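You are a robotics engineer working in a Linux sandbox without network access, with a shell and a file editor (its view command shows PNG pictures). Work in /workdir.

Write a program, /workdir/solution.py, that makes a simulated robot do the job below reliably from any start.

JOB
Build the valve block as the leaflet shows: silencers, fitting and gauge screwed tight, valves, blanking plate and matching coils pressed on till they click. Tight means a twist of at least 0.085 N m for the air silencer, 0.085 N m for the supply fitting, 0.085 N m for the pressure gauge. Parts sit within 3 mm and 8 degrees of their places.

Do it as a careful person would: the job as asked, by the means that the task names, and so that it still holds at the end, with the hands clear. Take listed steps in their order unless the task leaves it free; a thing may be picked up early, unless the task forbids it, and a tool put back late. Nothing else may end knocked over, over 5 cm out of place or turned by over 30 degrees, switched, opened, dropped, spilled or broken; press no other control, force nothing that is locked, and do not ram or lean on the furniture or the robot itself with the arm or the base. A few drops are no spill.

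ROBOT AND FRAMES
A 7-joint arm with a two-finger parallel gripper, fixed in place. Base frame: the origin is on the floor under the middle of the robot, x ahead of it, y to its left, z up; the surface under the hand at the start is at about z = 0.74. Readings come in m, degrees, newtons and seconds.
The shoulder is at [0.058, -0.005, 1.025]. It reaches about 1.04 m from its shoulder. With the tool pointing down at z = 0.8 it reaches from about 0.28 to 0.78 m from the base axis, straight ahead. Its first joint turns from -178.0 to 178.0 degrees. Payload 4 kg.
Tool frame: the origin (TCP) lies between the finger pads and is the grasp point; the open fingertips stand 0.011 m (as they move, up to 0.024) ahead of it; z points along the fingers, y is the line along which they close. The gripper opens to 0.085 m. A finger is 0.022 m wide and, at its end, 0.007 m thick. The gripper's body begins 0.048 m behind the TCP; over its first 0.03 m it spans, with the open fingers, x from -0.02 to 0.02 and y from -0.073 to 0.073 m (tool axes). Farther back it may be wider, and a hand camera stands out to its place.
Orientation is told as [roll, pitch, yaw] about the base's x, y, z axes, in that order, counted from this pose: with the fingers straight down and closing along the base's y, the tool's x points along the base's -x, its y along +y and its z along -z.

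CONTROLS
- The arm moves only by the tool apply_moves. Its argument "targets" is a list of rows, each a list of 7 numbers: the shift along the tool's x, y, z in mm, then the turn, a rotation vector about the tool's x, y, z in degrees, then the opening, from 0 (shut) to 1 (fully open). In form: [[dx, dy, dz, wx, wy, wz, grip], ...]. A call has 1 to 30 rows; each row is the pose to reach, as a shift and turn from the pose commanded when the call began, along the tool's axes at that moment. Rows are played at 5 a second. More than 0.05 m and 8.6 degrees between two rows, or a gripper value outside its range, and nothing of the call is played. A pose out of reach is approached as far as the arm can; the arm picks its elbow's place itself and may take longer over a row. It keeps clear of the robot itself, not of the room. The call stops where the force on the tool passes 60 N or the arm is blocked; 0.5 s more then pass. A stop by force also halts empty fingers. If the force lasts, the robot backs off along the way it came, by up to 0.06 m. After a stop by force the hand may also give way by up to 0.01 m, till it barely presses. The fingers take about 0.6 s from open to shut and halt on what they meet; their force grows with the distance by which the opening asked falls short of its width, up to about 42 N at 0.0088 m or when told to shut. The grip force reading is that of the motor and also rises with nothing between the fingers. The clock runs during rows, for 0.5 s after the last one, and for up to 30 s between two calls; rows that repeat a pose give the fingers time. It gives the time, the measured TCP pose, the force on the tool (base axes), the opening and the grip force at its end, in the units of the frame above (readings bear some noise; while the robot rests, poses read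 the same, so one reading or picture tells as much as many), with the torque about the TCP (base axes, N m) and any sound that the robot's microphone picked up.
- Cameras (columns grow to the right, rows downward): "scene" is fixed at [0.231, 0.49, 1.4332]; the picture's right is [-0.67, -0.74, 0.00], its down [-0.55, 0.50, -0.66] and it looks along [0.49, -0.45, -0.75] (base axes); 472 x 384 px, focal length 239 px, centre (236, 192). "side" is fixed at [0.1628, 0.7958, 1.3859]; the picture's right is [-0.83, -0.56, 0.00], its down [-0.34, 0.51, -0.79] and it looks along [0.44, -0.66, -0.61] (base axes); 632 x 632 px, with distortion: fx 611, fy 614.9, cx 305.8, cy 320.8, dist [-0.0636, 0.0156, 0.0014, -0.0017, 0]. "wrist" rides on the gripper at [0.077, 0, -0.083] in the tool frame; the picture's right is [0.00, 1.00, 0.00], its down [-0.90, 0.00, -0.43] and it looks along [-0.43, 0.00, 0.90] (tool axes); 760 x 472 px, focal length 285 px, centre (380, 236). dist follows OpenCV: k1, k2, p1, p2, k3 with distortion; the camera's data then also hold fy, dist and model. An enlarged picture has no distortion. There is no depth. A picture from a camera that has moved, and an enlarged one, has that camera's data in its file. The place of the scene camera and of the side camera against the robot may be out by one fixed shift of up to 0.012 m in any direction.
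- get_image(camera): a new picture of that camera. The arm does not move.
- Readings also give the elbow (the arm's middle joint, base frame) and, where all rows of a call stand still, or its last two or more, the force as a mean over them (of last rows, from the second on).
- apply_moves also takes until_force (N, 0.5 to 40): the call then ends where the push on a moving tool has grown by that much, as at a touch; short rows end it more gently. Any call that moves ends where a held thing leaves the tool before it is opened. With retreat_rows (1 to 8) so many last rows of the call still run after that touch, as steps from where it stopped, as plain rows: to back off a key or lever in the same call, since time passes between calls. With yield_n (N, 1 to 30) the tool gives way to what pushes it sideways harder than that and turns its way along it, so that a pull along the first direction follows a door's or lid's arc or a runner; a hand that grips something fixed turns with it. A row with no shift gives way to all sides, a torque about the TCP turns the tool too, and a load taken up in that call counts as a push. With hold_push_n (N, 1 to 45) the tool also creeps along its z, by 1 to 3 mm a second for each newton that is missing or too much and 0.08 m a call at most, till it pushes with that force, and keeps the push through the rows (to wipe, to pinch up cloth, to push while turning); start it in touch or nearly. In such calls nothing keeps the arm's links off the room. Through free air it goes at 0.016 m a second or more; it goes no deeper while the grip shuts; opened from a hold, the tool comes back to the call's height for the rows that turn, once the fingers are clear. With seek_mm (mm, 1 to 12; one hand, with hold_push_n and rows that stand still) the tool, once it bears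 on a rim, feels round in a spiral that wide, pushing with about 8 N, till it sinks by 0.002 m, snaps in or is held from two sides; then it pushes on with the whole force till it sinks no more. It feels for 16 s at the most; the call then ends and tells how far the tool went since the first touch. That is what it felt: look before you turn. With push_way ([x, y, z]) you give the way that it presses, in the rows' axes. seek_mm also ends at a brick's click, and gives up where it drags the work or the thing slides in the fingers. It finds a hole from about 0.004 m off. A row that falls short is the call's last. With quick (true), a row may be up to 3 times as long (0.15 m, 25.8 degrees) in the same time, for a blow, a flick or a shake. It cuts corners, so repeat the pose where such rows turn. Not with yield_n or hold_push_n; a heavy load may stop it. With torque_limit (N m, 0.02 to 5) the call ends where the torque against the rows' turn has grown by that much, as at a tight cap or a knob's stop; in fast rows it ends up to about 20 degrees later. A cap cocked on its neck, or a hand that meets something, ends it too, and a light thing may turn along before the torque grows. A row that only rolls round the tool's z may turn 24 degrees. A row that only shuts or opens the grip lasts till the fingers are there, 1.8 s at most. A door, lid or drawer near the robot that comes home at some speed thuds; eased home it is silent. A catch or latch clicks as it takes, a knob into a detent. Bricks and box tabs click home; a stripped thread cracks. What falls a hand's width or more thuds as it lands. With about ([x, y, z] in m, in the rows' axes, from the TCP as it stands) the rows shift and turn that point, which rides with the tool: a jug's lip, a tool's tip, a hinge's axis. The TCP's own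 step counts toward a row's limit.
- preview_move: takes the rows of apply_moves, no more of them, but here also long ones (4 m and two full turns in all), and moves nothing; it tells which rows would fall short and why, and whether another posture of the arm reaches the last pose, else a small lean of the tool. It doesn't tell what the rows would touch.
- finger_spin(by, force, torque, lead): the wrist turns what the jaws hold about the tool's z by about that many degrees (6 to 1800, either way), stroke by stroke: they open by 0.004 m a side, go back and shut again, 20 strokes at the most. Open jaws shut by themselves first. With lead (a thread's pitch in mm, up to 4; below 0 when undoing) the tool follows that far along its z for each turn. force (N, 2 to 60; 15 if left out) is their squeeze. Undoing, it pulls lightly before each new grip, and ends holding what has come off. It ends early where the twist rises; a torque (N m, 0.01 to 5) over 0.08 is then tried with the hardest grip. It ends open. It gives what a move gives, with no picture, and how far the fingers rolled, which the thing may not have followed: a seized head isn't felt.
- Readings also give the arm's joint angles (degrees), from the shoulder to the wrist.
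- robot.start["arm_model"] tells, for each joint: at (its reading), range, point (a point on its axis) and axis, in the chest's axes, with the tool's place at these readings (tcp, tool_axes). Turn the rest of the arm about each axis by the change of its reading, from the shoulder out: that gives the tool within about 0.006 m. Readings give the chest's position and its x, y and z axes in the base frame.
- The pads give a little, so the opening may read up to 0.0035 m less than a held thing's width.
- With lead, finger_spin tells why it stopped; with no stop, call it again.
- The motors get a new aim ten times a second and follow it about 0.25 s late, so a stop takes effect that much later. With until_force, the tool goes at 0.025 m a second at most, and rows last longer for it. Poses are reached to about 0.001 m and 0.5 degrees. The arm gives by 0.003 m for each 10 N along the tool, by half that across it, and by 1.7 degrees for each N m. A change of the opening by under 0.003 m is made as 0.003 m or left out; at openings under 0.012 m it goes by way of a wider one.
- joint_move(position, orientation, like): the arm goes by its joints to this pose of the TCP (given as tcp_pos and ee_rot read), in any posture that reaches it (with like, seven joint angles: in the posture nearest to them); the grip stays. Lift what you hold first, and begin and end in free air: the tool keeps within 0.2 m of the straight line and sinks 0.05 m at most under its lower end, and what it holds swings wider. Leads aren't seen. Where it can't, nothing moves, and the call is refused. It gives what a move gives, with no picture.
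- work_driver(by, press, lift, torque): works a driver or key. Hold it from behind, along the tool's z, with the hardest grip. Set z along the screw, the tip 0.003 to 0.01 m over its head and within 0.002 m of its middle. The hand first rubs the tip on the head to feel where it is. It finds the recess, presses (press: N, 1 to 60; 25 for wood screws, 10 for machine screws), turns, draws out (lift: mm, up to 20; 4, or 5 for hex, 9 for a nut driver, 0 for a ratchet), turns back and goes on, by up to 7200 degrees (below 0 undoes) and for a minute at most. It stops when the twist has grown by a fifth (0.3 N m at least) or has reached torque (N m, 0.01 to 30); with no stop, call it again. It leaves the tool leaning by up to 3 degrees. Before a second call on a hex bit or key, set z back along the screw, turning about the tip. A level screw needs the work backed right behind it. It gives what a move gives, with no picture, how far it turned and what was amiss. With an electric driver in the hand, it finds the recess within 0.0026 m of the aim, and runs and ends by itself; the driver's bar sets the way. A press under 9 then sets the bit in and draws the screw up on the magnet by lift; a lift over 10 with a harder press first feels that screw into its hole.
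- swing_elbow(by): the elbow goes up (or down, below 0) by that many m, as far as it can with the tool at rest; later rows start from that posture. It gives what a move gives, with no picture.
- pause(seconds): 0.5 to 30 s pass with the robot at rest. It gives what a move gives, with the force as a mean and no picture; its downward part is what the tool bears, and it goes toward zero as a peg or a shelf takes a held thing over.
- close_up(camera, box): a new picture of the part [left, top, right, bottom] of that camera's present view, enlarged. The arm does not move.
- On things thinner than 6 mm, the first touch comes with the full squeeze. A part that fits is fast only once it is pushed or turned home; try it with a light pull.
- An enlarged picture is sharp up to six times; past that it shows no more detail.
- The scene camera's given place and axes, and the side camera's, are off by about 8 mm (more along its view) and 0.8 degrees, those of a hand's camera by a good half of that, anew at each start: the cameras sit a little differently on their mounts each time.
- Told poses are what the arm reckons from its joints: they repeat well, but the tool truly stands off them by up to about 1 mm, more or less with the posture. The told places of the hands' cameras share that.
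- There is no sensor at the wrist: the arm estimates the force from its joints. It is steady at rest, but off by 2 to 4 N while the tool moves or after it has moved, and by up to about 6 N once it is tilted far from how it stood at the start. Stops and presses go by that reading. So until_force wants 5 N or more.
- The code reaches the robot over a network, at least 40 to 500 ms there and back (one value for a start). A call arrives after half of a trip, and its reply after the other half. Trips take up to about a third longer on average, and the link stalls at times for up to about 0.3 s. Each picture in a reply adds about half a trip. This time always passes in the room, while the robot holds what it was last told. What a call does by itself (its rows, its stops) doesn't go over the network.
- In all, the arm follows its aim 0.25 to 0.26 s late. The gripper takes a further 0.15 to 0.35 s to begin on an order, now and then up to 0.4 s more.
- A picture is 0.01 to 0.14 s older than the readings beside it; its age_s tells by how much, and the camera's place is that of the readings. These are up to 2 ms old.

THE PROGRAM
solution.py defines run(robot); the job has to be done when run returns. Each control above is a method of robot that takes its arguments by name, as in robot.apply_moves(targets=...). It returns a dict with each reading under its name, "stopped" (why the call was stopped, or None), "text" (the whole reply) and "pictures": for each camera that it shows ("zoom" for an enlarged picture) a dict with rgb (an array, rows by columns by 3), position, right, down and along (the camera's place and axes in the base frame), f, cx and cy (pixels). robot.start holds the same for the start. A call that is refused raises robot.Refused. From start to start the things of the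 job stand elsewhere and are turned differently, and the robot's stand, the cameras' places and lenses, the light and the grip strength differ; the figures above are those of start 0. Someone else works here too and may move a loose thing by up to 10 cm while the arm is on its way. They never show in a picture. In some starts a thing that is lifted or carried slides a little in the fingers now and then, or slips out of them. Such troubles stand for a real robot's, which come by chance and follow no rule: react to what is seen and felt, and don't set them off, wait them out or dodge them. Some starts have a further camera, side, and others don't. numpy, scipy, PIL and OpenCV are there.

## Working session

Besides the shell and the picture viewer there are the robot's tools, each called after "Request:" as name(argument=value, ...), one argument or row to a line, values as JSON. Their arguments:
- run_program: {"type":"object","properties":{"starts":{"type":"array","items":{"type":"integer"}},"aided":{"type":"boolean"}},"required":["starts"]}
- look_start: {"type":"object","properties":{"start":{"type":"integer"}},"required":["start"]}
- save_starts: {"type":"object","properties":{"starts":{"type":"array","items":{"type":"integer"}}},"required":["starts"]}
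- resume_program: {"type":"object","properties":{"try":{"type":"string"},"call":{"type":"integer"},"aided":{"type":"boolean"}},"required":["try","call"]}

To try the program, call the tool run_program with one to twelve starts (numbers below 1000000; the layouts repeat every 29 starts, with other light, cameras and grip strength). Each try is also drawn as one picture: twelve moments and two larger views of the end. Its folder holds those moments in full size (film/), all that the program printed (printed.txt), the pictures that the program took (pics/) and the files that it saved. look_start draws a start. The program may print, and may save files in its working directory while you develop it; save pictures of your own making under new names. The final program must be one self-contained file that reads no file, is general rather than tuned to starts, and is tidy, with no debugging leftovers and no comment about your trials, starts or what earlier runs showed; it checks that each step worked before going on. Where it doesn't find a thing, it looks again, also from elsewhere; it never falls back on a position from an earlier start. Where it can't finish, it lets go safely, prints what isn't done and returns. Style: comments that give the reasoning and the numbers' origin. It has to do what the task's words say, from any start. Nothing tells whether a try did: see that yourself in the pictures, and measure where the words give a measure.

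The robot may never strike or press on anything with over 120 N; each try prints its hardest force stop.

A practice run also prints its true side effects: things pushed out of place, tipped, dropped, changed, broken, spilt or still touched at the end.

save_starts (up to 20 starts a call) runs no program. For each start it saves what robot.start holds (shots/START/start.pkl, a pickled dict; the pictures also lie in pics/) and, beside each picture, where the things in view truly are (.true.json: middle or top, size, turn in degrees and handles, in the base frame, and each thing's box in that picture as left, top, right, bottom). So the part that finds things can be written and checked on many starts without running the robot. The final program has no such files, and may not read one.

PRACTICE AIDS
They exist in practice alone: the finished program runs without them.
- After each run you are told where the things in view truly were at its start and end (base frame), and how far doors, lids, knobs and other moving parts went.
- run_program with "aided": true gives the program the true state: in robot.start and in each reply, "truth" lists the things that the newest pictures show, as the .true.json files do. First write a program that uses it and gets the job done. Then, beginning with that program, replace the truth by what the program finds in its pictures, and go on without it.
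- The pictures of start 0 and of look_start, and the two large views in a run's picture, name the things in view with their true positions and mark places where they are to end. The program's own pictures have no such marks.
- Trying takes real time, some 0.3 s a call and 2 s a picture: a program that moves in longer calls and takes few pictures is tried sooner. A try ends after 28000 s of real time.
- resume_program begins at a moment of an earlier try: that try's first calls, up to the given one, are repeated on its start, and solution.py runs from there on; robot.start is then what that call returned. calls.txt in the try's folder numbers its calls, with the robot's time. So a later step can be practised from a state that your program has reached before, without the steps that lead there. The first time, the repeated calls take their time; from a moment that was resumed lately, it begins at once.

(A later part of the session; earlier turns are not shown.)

Request:
run_program(
  starts=[71,75,76,77,78,79,80,81,83,84],
)

```text
start 71: the program ran to its end; ended at 1355 s after 580 calls; force stops 0; side effects: none; picture: runs/021_start71/film.png
truly, at the start (base frame, m): valve manifold middle [0.647, 0.148, 0.756], turned -92.0 degrees; air silencer middle [0.48, 0.305, 0.748], turned 34.0 degrees; air silencer middle [0.686, 0.361, 0.748], turned 162.0 degrees; supply fitting middle [0.509, 0.145, 0.749], turned -44.0 degrees; pressure gauge middle [0.743, 0.489, 0.76], turned 57.0 degrees; blue valve middle [0.505, -0.119, 0.75], turned 168.0 degrees; red valve middle [0.531, -0.246, 0.75], turned -105.0 degrees; yellow valve middle [0.556, 0.121, 0.75], turned -27.0 degrees; blanking plate middle [0.469, 0.063, 0.752], turned 147.0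 degrees; blue solenoid coil middle [0.558, 0.22, 0.753], turned 179.0 degrees; red solenoid coil middle [0.527, 0.016, 0.753], turned -175.0 degrees; yellow solenoid coil middle [0.46, -0.024, 0.753], turned -125.0 degrees; valve holder middle [0.628, -0.095, 0.747], turned -90.0 degrees
truly, at the end (base frame, m): valve manifold middle [0.647, 0.149, 0.756], turned -92.0 degrees; air silencer middle [0.679, 0.258, 0.785], turned 118.0 degrees; air silencer middle [0.627, 0.26, 0.785], turned 29.0 degrees; supply fitting middle [0.625, 0.21, 0.782], turned 148.0 degrees; pressure gauge middle [0.675, 0.208, 0.79], turned 121.0 degrees; blue valve middle [0.649, 0.162, 0.797], turned -92.0 degrees; red valve middle [0.648, 0.122, 0.797], turned -92.0 degrees; yellow valve middle [0.646, 0.082, 0.797], turned -92.0 degrees; blanking plate middle [0.644, 0.042, 0.776], turned 87.0 degrees; blue solenoid coil middle [0.671, 0.161, 0.815], turned 143.0 degrees; red solenoid coil middle [0.67, 0.121, 0.815], turned -152.0 degrees; yellow solenoid coil middle [0.668, 0.081, 0.815], turned -127.0 degrees; valve block leaflet middle [0.817, 0.17, 0.873], turned -90.0 degrees; valve holder middle [0.628, -0.092, 0.747], turned -92.0 degrees; fitting holder middle [0.593, 0.41, 0.747], turned -90.0 degrees
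The valve block is built.

start 75: the program ran to its end; ended at 1527 s after 615 calls; force stops 0; side effects: none; picture: runs/021_start75/film.png
truly, at the start (base frame, m): valve manifold middle [0.557, 0.225, 0.756], turned -45.0 degrees; air silencer middle [0.447, 0.501, 0.748], turned 162.0 degrees; air silencer middle [0.304, 0.249, 0.748], turned 80.0 degrees; supply fitting middle [0.412, 0.527, 0.749], turned 34.0 degrees; pressure gauge middle [0.409, 0.211, 0.76], turned -9.0 degrees; blue valve middle [0.43, 0.107, 0.75], turned -168.0 degrees; red valve middle [0.729, -0.076, 0.752], turned -130.0 degrees; yellow valve middle [0.557, 0.033, 0.75], turned 24.0 degrees; blanking plate middle [0.935, -0.021, 0.752], turned 106.0 degrees; blue solenoid coil middle [0.763, -0.171, 0.753], turned -57.0 degrees; red solenoid coil middle [0.655, -0.042, 0.753], turned 119.0 degrees; yellow solenoid coil middle [0.475, -0.009, 0.753], turned -89.0 degrees; fitting holder middle [0.342, 0.356, 0.747], turned -45.0 degrees
truly, at the end (base frame, m): valve manifold middle [0.555, 0.224, 0.756], turned -47.0 degrees; air silencer middle [0.462, 0.288, 0.785], turned 13.0 degrees; air silencer middle [0.5, 0.324, 0.785], turned -107.0 degrees; supply fitting middle [0.496, 0.252, 0.782], turned -137.0 degrees; pressure gauge middle [0.533, 0.286, 0.79], turned 86.0 degrees; blue valve middle [0.547, 0.235, 0.796], turned -47.0 degrees; red valve middle [0.575, 0.206, 0.797], turned -47.0 degrees; yellow valve middle [0.602, 0.176, 0.796], turned -47.0 degrees; blanking plate middle [0.629, 0.147, 0.776], turned 133.0 degrees; blue solenoid coil middle [0.564, 0.25, 0.815], turned -46.0 degrees; red solenoid coil middle [0.591, 0.221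, 0.815], turned 131.0 degrees; yellow solenoid coil middle [0.618, 0.191, 0.815], turned -78.0 degrees; fitting holder middle [0.342, 0.356, 0.747], turned -45.0 degrees; valve block leaflet middle [0.71, 0.317, 0.873], turned -45.0 degrees; valve holder middle [0.723, 0.024, 0.747], turned -45.0 degrees
The valve block is built.

start 76: the program ran to its end; ended at 1302 s after 586 calls; force stops 0; side effects: none; picture: runs/021_start76/film.png
truly, at the start (base frame, m): valve manifold middle [0.694, 0.084, 0.756], turned -91.0 degrees; air silencer middle [0.685, 0.451, 0.748], turned 72.0 degrees; air silencer middle [0.731, 0.279, 0.748], turned 93.0 degrees; supply fitting middle [0.552, 0.259, 0.749], turned 159.0 degrees; pressure gauge middle [0.529, 0.072, 0.76], turned -120.0 degrees; blue valve middle [0.532, -0.036, 0.75], turned -100.0 degrees; red valve middle [0.557, -0.222, 0.75], turned 126.0 degrees; yellow valve middle [0.716, -0.352, 0.75], turned 79.0 degrees; blanking plate middle [0.681, -0.149, 0.759], turned -93.0 degrees; blue solenoid coil middle [0.568, 0.151, 0.753], turned 94.0 degrees; red solenoid coil middle [0.513, -0.113, 0.753], turned -35.0 degrees; yellow solenoid coil middle [0.577, -0.119, 0.753], turned -171.0 degrees
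truly, at the end (base frame, m): valve manifold middle [0.692, 0.083, 0.756], turned -93.0 degrees; air silencer middle [0.725, 0.192, 0.785], turned 121.0 degrees; air silencer middle [0.673, 0.194, 0.785], turned 30.0 degrees; supply fitting middle [0.67, 0.144, 0.782], turned 118.0 degrees; pressure gauge middle [0.72, 0.142, 0.79], turned -168.0 degrees; blue valve middle [0.695, 0.096, 0.797], turned -93.0 degrees; red valve middle [0.693, 0.056, 0.796], turned -93.0 degrees; yellow valve middle [0.691, 0.016, 0.797], turned -93.0 degrees; blanking plate middle [0.689, -0.024, 0.776], turned -93.0 degrees; blue solenoid coil middle [0.717, 0.095, 0.815], turned 86.0 degrees; red solenoid coil middle [0.715, 0.055, 0.815], turned -32.0 degrees; yellow solenoid coil middle [0.713, 0.015, 0.815], turned -147.0 degrees; valve holder middle [0.68, -0.171, 0.747], turned -93.0 degrees; valve block leaflet middle [0.863, 0.118, 0.873], turned -90.0 degrees
The valve block is built.

start 77: the program ran to its end; ended at 1604 s after 724 calls; force stops 0; side effects: none; picture: runs/021_start77/film.png
truly, at the start (base frame, m): valve manifold middle [0.688, 0.101, 0.756], turned -85.0 degrees; air silencer middle [0.727, 0.325, 0.748], turned 37.0 degrees; air silencer middle [0.61, 0.426, 0.748], turned -127.0 degrees; supply fitting middle [0.665, 0.37, 0.749], turned 102.0 degrees; pressure gauge middle [0.57, 0.063, 0.76], turned 175.0 degrees; blue valve middle [0.819, -0.308, 0.75], turned -73.0 degrees; red valve middle [0.547, -0.334, 0.75], turned -89.0 degrees; yellow valve middle [0.545, -0.139, 0.75], turned 166.0 degrees; blanking plate middle [0.503, 0.097, 0.752], turned -3.0 degrees; blue solenoid coil middle [0.621, -0.355,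 0.753], turned 9.0 degrees; red solenoid coil middle [0.521, -0.033, 0.753], turned -171.0 degrees; yellow solenoid coil middle [0.572, -0.048, 0.753], turned 155.0 degrees; fitting holder middle [0.615, 0.304, 0.747], turned -90.0 degrees
truly, at the end (base frame, m): valve manifold middle [0.688, 0.102, 0.756], turned -85.0 degrees; air silencer middle [0.655, 0.21, 0.785], turned 160.0 degrees; air silencer middle [0.707, 0.214, 0.785], turned 37.0 degrees; supply fitting middle [0.659, 0.16, 0.782], turned 125.0 degrees; pressure gauge middle [0.709, 0.164, 0.79], turned -130.0 degrees; blue valve middle [0.689, 0.115, 0.796], turned -85.0 degrees; red valve middle [0.692, 0.075, 0.797], turned -85.0 degrees; yellow valve middle [0.695, 0.035, 0.797], turned -85.0 degrees; blanking plate middle [0.698, -0.005, 0.776], turned 94.0 degrees; blue solenoid coil middle [0.711, 0.117, 0.815], turned 51.0 degrees; red solenoid coil middle [0.714, 0.077, 0.815], turned -168.0 degrees; yellow solenoid coil middle [0.717, 0.037, 0.815], turned 156.0 degrees; valve holder middle [0.677, -0.195, 0.747], turned -90.0 degrees; valve block leaflet middle [0.867, 0.042, 0.873], turned -90.0 degrees
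The valve block is built.

start 78: the program ran to its end; ended at 1299 s after 578 calls; force stops 0; side effects: none; picture: runs/021_start78/film.png
truly, at the start (base frame, m): valve manifold middle [0.576, 0.153, 0.756], turned -89.0 degrees; air silencer middle [0.411, 0.279, 0.748], turned -84.0 degrees; air silencer middle [0.423, 0.218, 0.748], turned -91.0 degrees; supply fitting middle [0.471, 0.275, 0.749], turned -23.0 degrees; pressure gauge middle [0.574, 0.491, 0.76], turned 26.0 degrees; blue valve middle [0.513, -0.076, 0.75], turned -171.0 degrees; red valve middle [0.454, -0.048, 0.75], turned -61.0 degrees; yellow valve middle [0.447, -0.279, 0.75], turned 41.0 degrees; blanking plate middle [0.712, -0.281, 0.752], turned 120.0 degrees; blue solenoid coil middle [0.411, 0.07, 0.753], turned -129.0 degrees; red solenoid coil middle [0.484, -0.135, 0.753], turned -150.0 degrees; yellow solenoid coil middle [0.446, 0.159, 0.753], turned -55.0 degrees; valve block leaflet middle [0.775, 0.125, 0.873], turned -90.0 degrees; valve holder middle [0.6, -0.125, 0.747], turned -81.0 degrees
truly, at the end (base frame, m): valve manifold middle [0.575, 0.153, 0.756], turned -92.0 degrees; air silencer middle [0.606, 0.262, 0.785], turned 122.0 degrees; air silencer middle [0.554, 0.264, 0.785], turned 31.0 degrees; supply fitting middle [0.552, 0.214, 0.782], turned 118.0 degrees; pressure gauge middle [0.602, 0.212, 0.79], turned 120.0 degrees; blue valve middle [0.577, 0.166, 0.797], turned -92.0 degrees; red valve middle [0.576, 0.126, 0.797], turned -92.0 degrees; yellow valve middle [0.575, 0.086, 0.797], turned -92.0 degrees; blanking plate middle [0.573, 0.046, 0.776], turned 89.0 degrees; blue solenoid coil middle [0.599, 0.165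, 0.815], turned -104.0 degrees; red solenoid coil middle [0.598, 0.125, 0.815], turned -120.0 degrees; yellow solenoid coil middle [0.597, 0.086, 0.815], turned -60.0 degrees; valve holder middle [0.602, -0.125, 0.747], turned -81.0 degrees; valve block leaflet middle [0.775, 0.125, 0.873], turned -90.0 degrees
The valve block is built.

start 79: the program ran to its end; ended at 1407 s after 640 calls; force stops 0; side effects: none; picture: runs/021_start79/film.png
truly, at the start (base frame, m): valve manifold middle [0.62, 0.18, 0.756], turned -95.0 degrees; air silencer middle [0.64, 0.543, 0.748], turned 80.0 degrees; air silencer middle [0.476, 0.349, 0.748], turned 147.0 degrees; supply fitting middle [0.445, 0.181, 0.749], turned -33.0 degrees; pressure gauge middle [0.762, 0.43, 0.76], turned 106.0 degrees; blue valve middle [0.553, -0.246, 0.75], turned -24.0 degrees; red valve middle [0.76, -0.16, 0.75], turned -153.0 degrees; yellow valve middle [0.59, 0.028, 0.763], turned -77.0 degrees; blanking plate middle [0.478, -0.133, 0.752], turned -173.0 degrees; blue solenoid coil middle [0.529, 0.245, 0.753], turned -158.0 degrees; red solenoid coil middle [0.522, 0.142, 0.753], turned 104.0 degrees; yellow solenoid coil middle [0.529, -0.139, 0.753], turned -7.0 degrees; valve holder middle [0.628, -0.095, 0.747], turned -90.0 degrees; valve block leaflet middle [0.804, 0.162, 0.873], turned -89.0 degrees
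truly, at the end (base frame, m): valve manifold middle [0.62, 0.18, 0.756], turned -96.0 degrees; air silencer middle [0.607, 0.292, 0.785], turned 117.0 degrees; air silencer middle [0.658, 0.287, 0.785], turned 55.0 degrees; supply fitting middle [0.602, 0.242, 0.782], turned 115.0 degrees; pressure gauge middle [0.652, 0.237, 0.79], turned -149.0 degrees; blue valve middle [0.624, 0.193, 0.796], turned -96.0 degrees; red valve middle [0.62, 0.153, 0.797], turned -96.0 degrees; yellow valve middle [0.616, 0.113, 0.797], turned -96.0 degrees; blanking plate middle [0.611, 0.074, 0.776], turned 85.0 degrees; blue solenoid coil middle [0.645, 0.191, 0.815], turned 160.0 degrees; red solenoid coil middle [0.642, 0.151, 0.815], turned 69.0 degrees; yellow solenoid coil middle [0.638, 0.111, 0.815], turned 10.0 degrees; valve block leaflet middle [0.804, 0.162, 0.873], turned -89.0 degrees; valve holder middle [0.629, -0.096, 0.747], turned -90.0 degrees; fitting holder middle [0.593, 0.409, 0.747], turned -90.0 degrees
The valve block is built.

start 80: the program ran to its end; ended at 1765 s after 811 calls; force stops 0; side effects: none; picture: runs/021_start80/film.png
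truly, at the start (base frame, m): valve manifold middle [0.648, 0.064, 0.756], turned -88.0 degrees; air silencer middle [0.643, 0.432, 0.748], turned -123.0 degrees; air silencer middle [0.471, 0.108, 0.748], turned -130.0 degrees; supply fitting middle [0.668, 0.3, 0.749], turned -39.0 degrees; pressure gauge middle [0.549, 0.135, 0.76], turned 53.0 degrees; blue valve middle [0.441, -0.164, 0.75], turned 120.0 degrees; red valve middle [0.552, -0.315, 0.75], turned -37.0 degrees; yellow valve middle [0.507, -0.025, 0.75], turned 9.0 degrees; blanking plate middle [0.804, -0.256, 0.752], turned -67.0 degrees; blue solenoid coil middle [0.52, -0.224, 0.753], turned -13.0 degrees; red solenoid coil middle [0.779, -0.188, 0.753], turned 53.0 degrees; yellow solenoid coil middle [0.724, -0.288, 0.753], turned -33.0 degrees; fitting holder middle [0.625, 0.365, 0.747], turned -114.0 degrees; valve block leaflet middle [0.813, 0.075, 0.873], turned -90.0 degrees
truly, at the end (base frame, m): valve manifold middle [0.647, 0.064, 0.756], turned -88.0 degrees; air silencer middle [0.67, 0.175, 0.785], turned -25.0 degrees; air silencer middle [0.619, 0.174, 0.785], turned -22.0 degrees; supply fitting middle [0.62, 0.124, 0.782], turned 2.0 degrees; pressure gauge middle [0.67, 0.125, 0.79], turned -158.0 degrees; blue valve middle [0.648, 0.077, 0.796], turned -88.0 degrees; red valve middle [0.649, 0.037, 0.796], turned -88.0 degrees; yellow valve middle [0.651, -0.002, 0.797], turned -88.0 degrees; blanking plate middle [0.652, -0.042, 0.776], turned -88.0 degrees; blue solenoid coil middle [0.67, 0.078, 0.815], turned 46.0 degrees; red solenoid coil middle [0.671, 0.038, 0.815], turned 107.0 degrees; yellow solenoid coil middle [0.673, -0.002, 0.815], turned -16.0 degrees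; valve holder middle [0.628, -0.194, 0.747], turned -90.0 degrees; valve block leaflet middle [0.813, 0.075, 0.873], turned -90.0 degrees
The valve block is built.

start 81: the program ran to its end; ended at 1438 s after 557 calls; force stops 0; side effects: none; picture: runs/021_start81/film.png
truly, at the start (base frame, m): valve manifold middle [0.645, 0.186, 0.756], turned -85.0 degrees; air silencer middle [0.484, 0.28, 0.748], turned -67.0 degrees; air silencer middle [0.542, 0.289, 0.748], turned -26.0 degrees; supply fitting middle [0.497, 0.169, 0.749], turned -153.0 degrees; pressure gauge middle [0.723, 0.467, 0.76], turned 54.0 degrees; blue valve middle [0.682, -0.021, 0.75], turned 165.0 degrees; red valve middle [0.764, -0.26, 0.75], turned 42.0 degrees; yellow valve middle [0.495, -0.075, 0.75], turned 63.0 degrees; blanking plate middle [0.465, 0.051, 0.752], turned -106.0 degrees; blue solenoid coil middle [0.518, -0.02, 0.753], turned -90.0 degrees; red solenoid coil middle [0.551, 0.149, 0.753], turned -142.0 degrees; yellow solenoid coil middle [0.489, -0.169, 0.753], turned -36.0 degrees; valve holder middle [0.628, -0.095, 0.747], turned -90.0 degrees
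truly, at the end (base frame, m): valve manifold middle [0.643, 0.187, 0.756], turned -86.0 degrees; air silencer middle [0.612, 0.295, 0.785], turned 67.0 degrees; air silencer middle [0.663, 0.299, 0.785], turned 126.0 degrees; supply fitting middle [0.615, 0.245, 0.782], turned 94.0 degrees; pressure gauge middle [0.665, 0.249, 0.79], turned 132.0 degrees; blue valve middle [0.644, 0.2, 0.797], turned -86.0 degrees; red valve middle [0.647, 0.16, 0.796], turned -86.0 degrees; yellow valve middle [0.65, 0.12, 0.796], turned -86.0 degrees; blanking plate middle [0.652, 0.08, 0.776], turned -86.0 degrees; blue solenoid coil middle [0.666, 0.202, 0.815], turned -57.0 degrees; red solenoid coil middle [0.669, 0.162, 0.815], turned -115.0 degrees; yellow solenoid coil middle [0.672, 0.122, 0.815], turned 4.0 degrees; valve holder middle [0.628, -0.095, 0.747], turned -90.0 degrees; valve block leaflet middle [0.817, 0.141, 0.873], turned -90.0 degrees
The valve block is built.

start 83: the program ran to its end; ended at 1461 s after 670 calls; force stops 0; side effects: none; picture: runs/021_start83/film.png
truly, at the start (base frame, m): valve manifold middle [0.746, 0.026, 0.756], turned -86.0 degrees; air silencer middle [0.807, 0.374, 0.748], turned -111.0 degrees; air silencer middle [0.589, 0.262, 0.748], turned 151.0 degrees; supply fitting middle [0.561, -0.056, 0.749], turned -8.0 degrees; pressure gauge middle [0.61, 0.355, 0.76], turned -89.0 degrees; blue valve middle [0.816, -0.284, 0.752], turned 1.0 degrees; red valve middle [0.592, -0.151, 0.75], turned -55.0 degrees; yellow valve middle [0.651, -0.292, 0.75], turned -4.0 degrees; blanking plate middle [0.602, 0.036, 0.752], turned 103.0 degrees; blue solenoid coil middle [0.559, -0.299, 0.753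], turned -93.0 degrees; red solenoid coil middle [0.842, -0.402, 0.753], turned 40.0 degrees; yellow solenoid coil middle [0.626, -0.38, 0.753], turned 44.0 degrees; valve holder middle [0.746, -0.222, 0.747], turned -89.0 degrees; valve block leaflet middle [0.917, 0.02, 0.873], turned -90.0 degrees
truly, at the end (base frame, m): valve manifold middle [0.748, 0.026, 0.756], turned -86.0 degrees; air silencer middle [0.767, 0.138, 0.785], turned -177.0 degrees; air silencer middle [0.715, 0.134, 0.785], turned 8.0 degrees; supply fitting middle [0.719, 0.084, 0.782], turned 95.0 degrees; pressure gauge middle [0.769, 0.088, 0.79], turned 123.0 degrees; blue valve middle [0.749, 0.039, 0.796], turned -86.0 degrees; red valve middle [0.752, -0.001, 0.796], turned -86.0 degrees; yellow valve middle [0.755, -0.04, 0.797], turned -86.0 degrees; blanking plate middle [0.758, -0.08, 0.776], turned 95.0 degrees; blue solenoid coil middle [0.771, 0.041, 0.815], turned -57.0 degrees; red solenoid coil middle [0.774, 0.001, 0.815], turned 168.0 degrees; yellow solenoid coil middle [0.777, -0.039, 0.815], turned 81.0 degrees; valve holder middle [0.741, -0.224, 0.747], turned -87.0 degrees; valve block leaflet middle [0.917, 0.02, 0.873], turned -90.0 degrees
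The valve block is built.

start 84: the program ran to its end; ended at 1500 s after 681 calls; force stops 0; side effects: none; picture: runs/021_start84/film.png
truly, at the start (base frame, m): valve manifold middle [0.636, 0.12, 0.756], turned -90.0 degrees; air silencer middle [0.694, 0.382, 0.748], turned 5.0 degrees; air silencer middle [0.621, 0.48, 0.748], turned -154.0 degrees; supply fitting middle [0.659, 0.282, 0.749], turned 170.0 degrees; pressure gauge middle [0.538, 0.251, 0.76], turned -47.0 degrees; blue valve middle [0.51, -0.029, 0.75], turned 107.0 degrees; red valve middle [0.508, -0.322, 0.75], turned 55.0 degrees; yellow valve middle [0.508, 0.122, 0.75], turned -157.0 degrees; blanking plate middle [0.757, -0.167, 0.752], turned 7.0 degrees; blue solenoid coil middle [0.673, -0.283, 0.753], turned 33.0 degrees; red solenoid coil middle [0.514, -0.191, 0.753], turned 146.0 degrees; yellow solenoid coil middle [0.508, -0.125, 0.753], turned -120.0 degrees; fitting holder middle [0.593, 0.36, 0.747], turned -90.0 degrees; valve block leaflet middle [0.817, 0.12, 0.873], turned -90.0 degrees
truly, at the end (base frame, m): valve manifold middle [0.633, 0.124, 0.756], turned -92.0 degrees; air silencer middle [0.612, 0.235, 0.785], turned 121.0 degrees; air silencer middle [0.664, 0.233, 0.785], turned 31.0 degrees; supply fitting middle [0.61, 0.185, 0.782], turned 28.0 degrees; pressure gauge middle [0.66, 0.183, 0.79], turned -126.0 degrees; blue valve middle [0.635, 0.137, 0.797], turned -92.0 degrees; red valve middle [0.633, 0.097, 0.796], turned -92.0 degrees; yellow valve middle [0.632, 0.057, 0.796], turned -92.0 degrees; blanking plate middle [0.63, 0.017, 0.776], turned 87.0 degrees; blue solenoid coil middle [0.657, 0.136, 0.815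], turned 85.0 degrees; red solenoid coil middle [0.655, 0.096, 0.815], turned 176.0 degrees; yellow solenoid coil middle [0.654, 0.056, 0.815], turned -81.0 degrees; valve holder middle [0.628, -0.145, 0.747], turned -90.0 degrees; valve block leaflet middle [0.817, 0.12, 0.873], turned -90.0 degrees
The valve block is built.
```

```bash
cd /workdir; cat sumr.sh; ./sumr.sh 021
```

```text
#!/bin/bash
# sumr.sh RUNPREFIX : incidents of a batch
for d in runs/$1_start*; do echo "--- ${d#runs/}: $(grep -c 'checkpoint' $d/log.txt) cps, real $(grep -o 'real=[0-9]*' $d/log.txt | tail -1) tight $(grep '^screwed' $d/log.txt | awk '{printf "%s ", $(NF-1)}') clicks $(grep -c '^\(pressed\|pushed\).*True' $d/log.txt)"; grep -n "TROUBLE\|felt\|SLID\|pushed\|== final \[.\+\]\|set down\|thud\|crack" $d/log.txt | sed 's/^\([0-9]*\): *\(#[0-9]*\).*\(heard: [a-z, ]*\).*/\1: \2 \3/' | cut -c1-100 | tr '\n' ';' ; echo; done
--- 021_start71: 21 cps, real real=1404 tight 2 2 2 2  clicks 6
600:felt -1.0 [1.5 3.8];640:felt 6.8 [-1.2  1.2];
--- 021_start75: 22 cps, real real=1485 tight 2 2 2 2  clicks 7
441:felt -1.7 [ 2.5 -0.2];
--- 021_start76: 21 cps, real real=1365 tight 2 2 2 2  clicks 6
446:felt -0.5 [2.1 2.9];528:felt 0.2 [1.2 1.7];607:felt 0.3 [-0.2  4.7];
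--- 021_start77: 27 cps, real real=1655 tight 2 2 2 2  clicks 7
192:TROUBLE the silencer 2 slipped out of the fingers;280:TROUBLE the fitting is not as it was;314:TROUBLE the fitting slipped out of the fingers;385:felt 1.6 [0.4 0.7];413:TROUBLE the fitting slipped out of the fingers;
--- 021_start78: 20 cps, real real=1362 tight 2 2 2 2  clicks 7
97:TROUBLE joint_move was refused: it found no way there; nothing moved;99:== set down fitting holder;216:felt 0.4 [-1.3  2.4];521:felt -0.4 [1.3 3.1];
--- 021_start79: 24 cps, real real=1484 tight 2 2 2 2  clicks 7
277:TROUBLE the fitting is not as it was;
--- 021_start80: 30 cps, real real=1768 tight 2 2 2 2  clicks 7
127:felt 2.3 [3.2 2. ];224:TROUBLE the silencer 2 slipped out of the fingers;269:TROUBLE the silencer 2 slipped out of the fingers;370:TROUBLE the fitting slipped out of the fingers;589:TROUBLE the blue valve slipped out of the fingers;847:felt 8.3 [-2.4 -0.7];987:TROUBLE the red coil slipped out of the fingers;1093:felt 1.8 [1.6 0.5];
--- 021_start81: 20 cps, real real=1381 tight 2 2 2 2  clicks 7

--- 021_start83: 25 cps, real real=1497 tight 2 2 2 2  clicks 7
173:TROUBLE the silencer 2 is not as it was;429:felt 5.2 [ 2.9 -1.6];500:felt -1.1 [-2.6 -5.5];686:felt -0.7 [-1.  -4.5];
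--- 021_start84: 25 cps, real real=1565 tight 2 2 2 2  clicks 7
400:felt -0.0 [3.1 1.5];437:felt 3.3 [-0.7  2.1];466:TROUBLE the blue valve was not gripped as planned;583:TROUBLE the red valve slipped out of the fingers;612:TROUBLE the red valve slipped out of the fingers;
```

View /workdir/runs/021_start80/film.png

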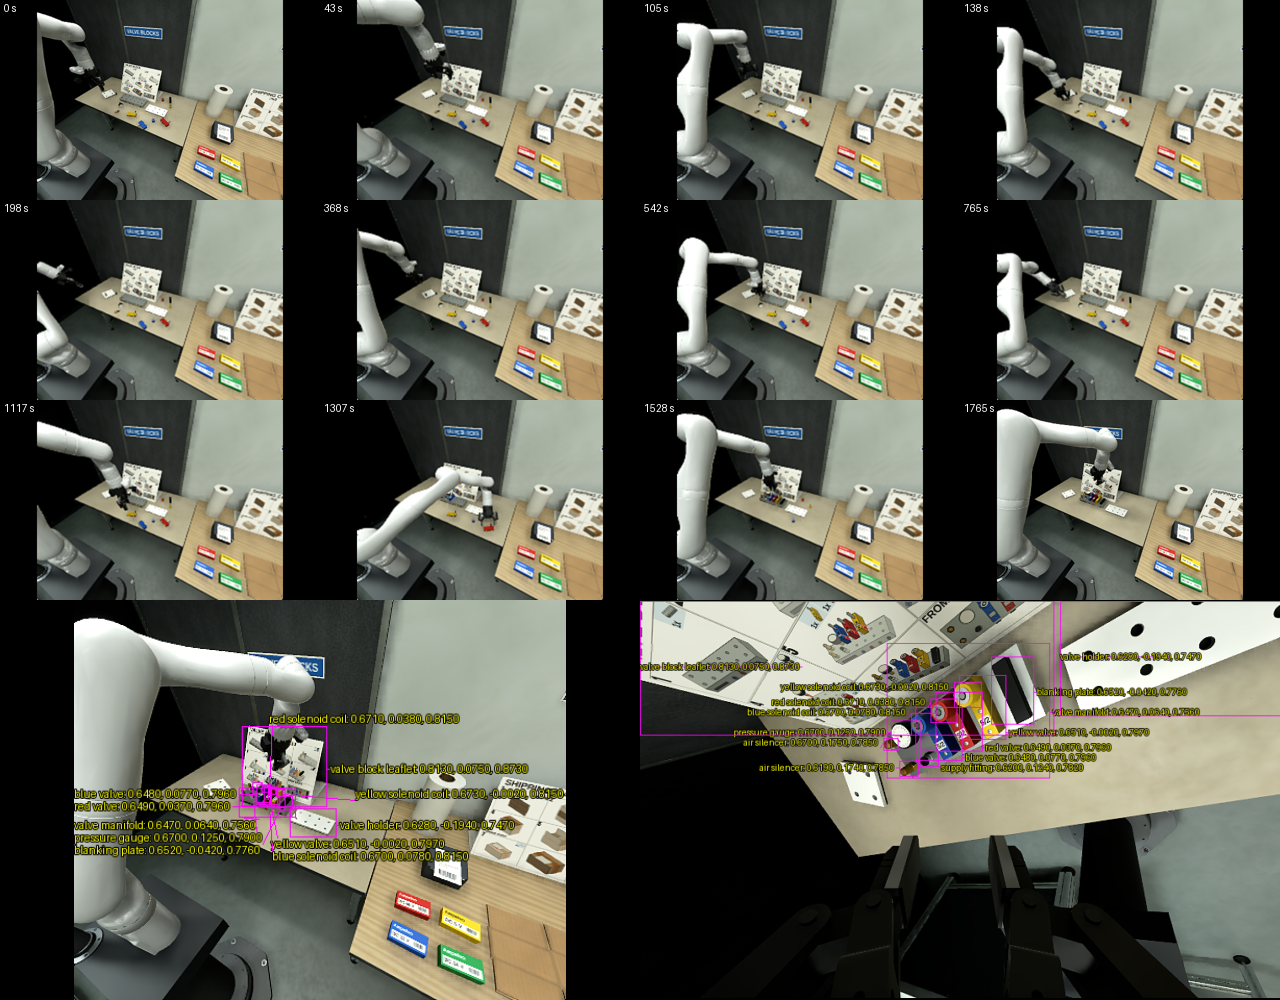

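```bash
cd /workdir; for s in 71 76; do echo == $s; grep -n "heard\|^pressed\|^felt\|^lowered" runs/021_start$s/log.txt | sed 's/p=\[.*q=\[[^]]*\]//' | cut -c1-210 | tail -24; done
```

```text
== 71
527:lowered red valve manifold 8.4
529:pressed red valve 22 7.2 [-7.7 -1.8 20.6] False
531:  #385 t=1042.4 apply_moves 11 {'hold_push_n': 32, 'push_way': [-0.0, -0.0034906514152237317, 0.9999939076577903]}  heard: snap
532:pressed red valve 32 -9.1 [-11.5   1.8  25.4] True
566:lowered yellow valve None 0.4
597:lowered yellow valve valve holder 6.9
600:felt -1.0 [1.5 3.8]
634:lowered yellow valve manifold 7.3
636:pressed yellow valve 22 6.8 [-9.  -0.6 20.8] False
640:felt 6.8 [-1.2  1.2]
642:pressed yellow valve 22 4.3 [-10.6  -1.3  21.1] False
643:  #465 t=1191.0 joint_move    heard: snap
677:lowered plate manifold 1.3
678:  #490 t=1228.7 apply_moves 11 {'hold_push_n': 22, 'push_way': [0.0017453283658983088, -0.001745325707611866, 0.9999969538288952]}  heard: snap
679:pressed plate 22 0.0 [-11.2  -0.5  21.8] True
713:lowered blue coil blue valve 1.0
714:  #515 t=1264.3 apply_moves 11 {'hold_push_n': 22, 'push_way': [-3.058280795069229e-06, -9.157946245443499e-07, 0.9999999999951279]}  heard: snap
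715:pressed blue coil 22 -0.3 [-7.7 -2.4 21.2] True
749:lowered red coil red valve 0.8
750:  #540 t=1298.9 apply_moves 11 {'hold_push_n': 22, 'push_way': [-0.0, -0.0034906514152237313, 0.9999939076577902]}  heard: snap
751:pressed red coil 22 -0.5 [-10.1  -0.9  20.5] True
787:lowered yellow coil yellow valve 1.2
788:  #567 t=1338.8 apply_moves 11 {'hold_push_n': 22, 'push_way': [-3.7622343058896876e-05, -4.932710652938598e-06, 0.999999999281455]}  heard: snap
789:pressed yellow coil 22 -0.5 [-6.8 -1.5 22.2] True
== 76
525:lowered red valve valve holder 8.1
528:felt 0.2 [1.2 1.7]
562:lowered red valve manifold 7.0
564:pressed red valve 22 6.5 [-9.6  1.9 21.2] False
566:  #411 t=1048.3 apply_moves 11 {'hold_push_n': 32, 'push_way': [-0.0, -0.0, 1.0]}  heard: snap
567:pressed red valve 32 -0.7 [-10.2   1.5  20.5] True
604:lowered yellow valve valve holder 8.5
607:felt 0.3 [-0.2  4.7]
640:lowered yellow valve manifold 7.3
642:pressed yellow valve 22 6.2 [-9.7  0.6 21.9] False
644:  #466 t=1132.9 apply_moves 11 {'hold_push_n': 32, 'push_way': [-0.003490651415223732, -0.0, 0.9999939076577904]}  heard: snap
645:pressed yellow valve 32 -0.9 [-7.9  1.1 23.3] True
683:lowered plate manifold 1.2
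684:  #494 t=1171.1 apply_moves 11 {'hold_push_n': 22, 'push_way': [0.0017453283658983088, -0.001745325707611866, 0.9999969538288952]}  heard: snap
685:pressed plate 22 0.1 [-7.2  3.2 21.5] True
719:lowered blue coil blue valve 1.0
721:pressed blue coil 22 0.6 [-8.9  3.5 22.2] False
722:  #520 t=1205.8 joint_move    heard: snap
756:lowered red coil red valve 1.3
757:  #545 t=1242.8 apply_moves 11 {'hold_push_n': 22, 'push_way': [-0.0, 0.0017453283658983088, 0.9999984769132877]}  heard: snap
758:pressed red coil 22 0.1 [-6.7  1.2 21.6] True
795:lowered yellow coil yellow valve 6.6
796:  #573 t=1286.1 apply_moves 11 {'hold_push_n': 22, 'push_way': [-0.0017453283658983088, 0.001745325707611866, 0.9999969538288952]}  heard: snap
797:pressed yellow coil 22 -0.1 [-7.1  2.7 21.4] True
```

```bash
cd /workdir; cat src/20_arm.py
```

```text
# ---------------------------------------------------------------- the arm

TOOL_DOWN = np.diag([-1.0, 1.0, -1.0])      # the tool's axes at roll = pitch = yaw = 0
MAST = np.array([-0.06, 0.165])             # the post on the robot's own stand, as the wrist pictures show it


def from_rpy(rpy):
    roll, pitch, yaw = np.radians(rpy)
    return turn(Z, yaw) @ turn(Y, pitch) @ turn(X, roll) @ TOOL_DOWN


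def to_rpy(R):
    M = R @ TOOL_DOWN.T
    return [math.degrees(a) for a in (math.atan2(M[2, 1], M[2, 2]), -math.asin(np.clip(M[2, 0], -1, 1)),
                                      math.atan2(M[1, 0], M[0, 0]))]


class Kinematics:
    """Forward and inverse kinematics from the robot's own arm model."""

    MARGIN = 7 * DEG        # kept from each joint's end, so that straight moves from a posture stay possible

    def __init__(self, start):
        model = start["arm_model"]
        chest = pose(np.array(start["chest axes"]).T, start["chest position"])
        self.q0 = np.radians(model["at"])
        self.low, self.high = (np.radians(model["range"]) + [self.MARGIN, -self.MARGIN]).T
        self.low[3] -= 5 * DEG      # the farthest holes need the elbow almost straight
        self.points = carry(chest, model["point"])
        self.axes = unit(np.array(model["axis"]) @ chest[:3, :3].T)
        self.tool = chest @ pose(nearest_rotation(np.array(model["tool_axes"]).T), model["tcp"])
        upright, joints, _ = self.forward(np.zeros(7))
        self.shoulder = np.r_[joints[0, :2], joints[1, 2]]
        self.upper, self.fore, self.hand = np.diff([joints[1, 2], joints[3, 2], joints[5, 2], upright[2, 3]])
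        self.upright = upright[:3, :3]

    def forward(self, q):
        """The tool's pose, and a point and the axis of each joint."""
        R, shift, points, axes = np.eye(3), np.zeros(3), np.empty((7, 3)), np.empty((7, 3))
        for i in range(7):
            points[i], axes[i] = R @ self.points[i] + shift, R @ self.axes[i]
            R = R @ turn(self.axes[i], q[i] - self.q0[i])
            shift = points[i] - R @ self.points[i]
        return pose(R, shift) @ self.tool, points, axes

    def follow(self, T, q):
        """The posture for T that is reached from q by small steps, or None."""
        for _ in range(25):
            now, points, axes = self.forward(q)
            error = np.r_[T[:3, 3] - now[:3, 3], 0.3 * rotvec(T[:3, :3] @ now[:3, :3].T)]
            if np.abs(error).max() < 0.2 * MM:
                return q
            J = np.vstack([np.cross(axes, now[:3, 3] - points).T, 0.3 * axes.T])
            step = J.T @ np.linalg.solve(J @ J.T + 1e-4 * np.eye(6), error)
            q = np.clip(q + step * min(1, 0.4 / np.abs(step).max()), self.low, self.high)
        return None

    def reach(self, T, q):
        """(pose, posture) for T near q, or None; at the ends of the arm's reach the tool leans a little."""
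        axis = unit(np.cross(T[:3, 3] - self.shoulder, Z))
        for lean in (0, 1.5, 3, -3, 5, 8, -8, 13, 20):
            leaning = pose(turn(axis, lean * DEG) @ T[:3, :3], T[:3, 3])
            found = self.follow(leaning, q)
            if found is not None:
                return leaning, found
        return None

    def postures(self, T, near):
        """Rough postures for T with their costs, best first.

        The arm is treated as ball joint, hinge, ball joint (true to about 1 cm), and the elbow is
        swung round the line from shoulder to wrist.  Elbow-up postures with a bent wrist, far from
        the joints' ends and near the posture `near`, cost least.  The robot will not take the wrist
        through its straight pose while the forearm is rolled far, so that costs extra.
        """
        reach = T[:3, 3] - self.hand * T[:3, 2] - self.shoulder
        d = np.linalg.norm(reach)
        cos_bend = (d * d - self.upper ** 2 - self.fore ** 2) / (2 * self.upper * self.fore)
        if not math.cos(self.high[3]) < cos_bend < math.cos(self.low[3]):
            return []
        bend, along = math.acos(cos_bend), reach / d
        rise = math.atan2(self.fore * math.sin(bend), self.upper + self.fore * cos_bend)
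        up, heading, found = unit(Z - along * along[2]), math.atan2(reach[1], reach[0]), []
        for swing in np.arange(-60, 61, 15) * DEG:
            upper = along * math.cos(rise) + turn(along, swing) @ up * math.sin(rise)
            q1, q2 = math.atan2(upper[1], upper[0]), math.acos(upper[2])
            if math.cos(q1 - heading) < 0:
                q1, q2 = q1 - math.copysign(math.pi, q1), -q2
            elbow, post = self.upper * upper[:2], MAST - self.shoulder[:2]
            if np.linalg.norm(post - elbow * np.clip(post @ elbow / (elbow @ elbow + 1e-9), 0, 1)) < 0.15:
                continue
            R = turn(Z, q1) @ turn(Y, q2)
            fore = R.T @ (reach - self.upper * upper)
            q3 = math.atan2(-fore[1], fore[0])
            W = (R @ turn(Z, -q3) @ turn(Y, bend)).T @ T[:3, :3] @ self.upright.T
            for s in (1, -1):
                q = np.array([q1, q2, q3, bend, -math.atan2(s * W[1, 2], s * W[0, 2]),
                              s * math.acos(np.clip(W[2, 2], -1, 1)), -math.atan2(s * W[2, 1], -s * W[2, 0])])
                slack = np.minimum(q - self.low, self.high - q)
                if slack.min() > 0:
                    flips = q[5] * near[5] < 0 and abs((q[4] * near[5] - near[4] * q[5]) / (near[5] - q[5])) > 45 * DEG
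                    cost = (swing ** 2 + 0.12 * np.abs(q - near).sum() + 4 * np.maximum(0, 0.3 - slack).sum()
                            + 4 * max(0, 0.4 - abs(q[5])) + 0.15 * q[4] ** 2 + 1.5 * flips)
                    found.append((cost, q))
        return sorted(found, key=lambda f: f[0])


class Arm:
    """Moves the robot and keeps track of the commanded pose and of what the hand holds."""

    def __init__(self, robot, world):
        self.robot, self.world = robot, world
        self.kin = Kinematics(robot.start)
        self.opening = OPEN         # as commanded
        self.held = None            # name of the part in the fingers
        self.hold = None            # its pose in the tool frame
        self.held_width = 0.0
        self.clicked = False        # whether a click was heard since the last grip
        self.refused = []           # postures that the robot would not go to
        self.read(robot.start)
        self.T = self.measured

    def read(self, reply):
        self.reply = reply
        self.measured = pose(from_rpy(reply["ee_rot"]), reply["tcp_pos"])
        self.q = np.radians(reply["joint angles"])
        self.width = reply["gripper_width"]
        self.force = np.array(reply["force"])

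    def ask(self, control, **arguments):
        """One call of the robot.  Any reply may tell of a click."""
        try:
            reply = getattr(self.robot, control)(**arguments)
        except self.robot.Refused as refusal:
            log("REFUSED", control, {k: np.round(v, 2).tolist() for k, v in arguments.items() if k in ("position", "like")}, refusal)  # DEV
            raise Refusal(f"{control} was refused: {refusal}") from None
        TRUTH[0] = reply.get("truth")  # DEV
        self.clicked |= any(line.startswith("heard") and ("snap" in line or "click" in line) for line in reply["text"].split("\n"))
        return reply

    def call(self, control, goal=None, **arguments):
        """A call that moves the arm.  Tells whether it got to `goal`; after a stop it stays where it is."""
        reply = self.ask(control, **arguments)
        self.read(reply)
        cut_short = goal is None or reply["stopped"] or "out of reach" in reply["text"]
        self.T = self.measured if cut_short else goal
        log_call(control, arguments, reply, goal)  # DEV
        if self.held and self.width < max(self.held_width - 8 * MM, 3 * MM):
            name, self.held = self.held, None
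            self.world.poses[name] = flat_pose(*self.measured[:2, 3], BENCH_Z, 0)       # where to start looking
            raise Trouble(f"the {name} slipped out of the fingers")
        return not cut_short and gap(goal, self.measured)[0] < 5 * MM

    def swing(self, T, q):
        """Go by the joints to the pose T in the posture q."""
        return self.call("joint_move", T, position=T[:3, 3].tolist(), orientation=to_rpy(T[:3, :3]), like=np.degrees(q).tolist())

    def relax(self):
        """Stop pushing: a steady push leaves the commanded pose centimetres ahead of the tool."""
        self.swing(self.measured, self.q)

    def line(self, T=None, opening=None, speed=0.12, rest=0, **options):
        """Move straight to T; `rest` rows stand still at the end.  Tells whether it got there."""
        T = self.T if T is None else T
        self.opening = self.opening if opening is None else min(opening, OPEN)
        move = inverse(self.T) @ T
        move = np.r_[move[:3, 3] / MM, rotvec(move[:3, :3]) / DEG]
        rows = math.ceil(max(np.linalg.norm(move[:3]) * MM / (0.2 * speed), np.linalg.norm(move[3:]) / 7, 1))
        if rows + rest > 30:
            return (self.line(blend(self.T, T, 0.5), speed=speed, **options)
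                    and self.line(T, speed=speed, rest=rest, **options))
        targets = [[*(move * min(1, k / rows)).tolist(), self.opening / OPEN] for k in range(1, rows + rest + 1)]
        return self.call("apply_moves", T, targets=targets, **options)

    def grip(self, opening):
        self.line(opening=opening, rest=3)

    # -- planning

    def room(self, q, ignore=(), enough=0.03):
        """The gap between the world and the hand, the forearm and the held part in posture q."""
        T, joints, _ = self.kin.forward(q)
        hand = Hand.at(self.width)
        points = [carry(T, hand.points), np.linspace(joints[3], joints[5], 8)]
        radii = [hand.radii, np.full(8, 55 * MM)]
        if self.held:
            points.append(carry(T @ self.hold, self.world.shape(self.held).skin))
            radii.append(np.zeros(len(points[-1])))
        return self.world.room(np.vstack(points), np.concatenate(radii), ignore, enough)

    def posture(self, T, then=(), near=None):
        """(cost, joints) for T, from which the poses `then` can be reached in a straight line."""
        for cost, rough in self.kin.postures(T, self.q if near is None else near)[:4]:
            q = later = self.kin.follow(T, rough)
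            for pose_after in then:
                later = None if later is None else self.kin.follow(pose_after, later)
            if later is not None and all(np.abs(q - other).max() > 10 * DEG for other in self.refused):
                joints = self.kin.forward(q)[1]
                if self.world.room(np.linspace(joints[3], joints[5], 8), 55 * MM) > 0.01:
                    return cost, q
        return None

    def route(self, goal, pull, lift, room):
        """Postures from here to `goal` with `room` round the joint-space lines between them, or None.

        The tool keeps near a straight line, drawn toward the robot by `pull` and raised by `lift`.
        """
        a, b = (self.kin.forward(q)[0][:3, 3] for q in (self.q, goal))
        count = math.ceil(max(np.abs(goal - self.q).max() / (50 * DEG), np.linalg.norm(b - a) / 0.2, 2 if pull else 1))
        way = [self.q]
        for k in range(count + 1):
            s = k / count
            q, p = self.q * (1 - s) + goal * s, a * (1 - s) + b * s
            p = p + Z * max(0, min(a[2], b[2]) + lift - p[2])
            if 0 < k < count:
                p = p - unit(p * [1, 1, 0]) * min(pull, max(0, np.hypot(*p[:2]) - 0.45))
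            T = self.kin.forward(q)[0]
            if 0 < k < count or p[2] > T[2, 3] + 0.01:
                tries = (self.kin.follow(pose(T[:3, :3], p - unit(p * [1, 1, 0]) * back), q) for back in (0, 0.04, 0.1))
                way.append(next((found for found in tries if found is not None), q))
        way.append(goal)
        # Near an end that has less room itself, less will do.
        ends = [(min(0.7 * least, least) - MM, end) for least, end in ((self.room(self.q), a), (self.room(goal), b))]
        for q0, q1 in zip(way, way[1:]):
            for s in np.linspace(0, 1, 2 + int(np.abs(q1 - q0) @ [30, 30, 20, 20, 10, 10, 4]))[1:]:
                q = q0 + (q1 - q0) * s
                p = self.kin.forward(q)[0][:3, 3]
                if self.room(q) < min(room, *(least + 10 * room * np.linalg.norm(p - end) for least, end in ends)):
                    return None
        return way[1:]

    def travel(self, T, q):
        """Go to the pose T in the posture q through free air.

        Low ways come first, so that a part that slips falls a short way and onto the bench.
        """
        detours = ((0, 0), (0, 0.03), (0, 0.06), (0, 0.1), (0.1, 0.05), (0.1, 0.12), (0, 0.16), (0.2, 0.1), (0.2, 0.2),
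                   (0.1, 0.3), (0.3, 0.3))
        refusals = 0
        for room, (pull, lift) in itertools.product((0.02, 0.008), detours) if self.room(q) > -MM else ():
            way = self.route(q, pull, lift, room)
            try:
                for step in way or ():
                    if not self.swing(T if step is q else self.kin.forward(step)[0], step):
                        raise Trouble("the arm was stopped on its way")
            except Refusal:
                refusals += 1
                if refusals == 4:       # another posture is then likelier to help than another way
                    self.refused.append(q)
                    raise
                continue
            if way:
                return
        raise Trouble("there is no free way for the arm")
```

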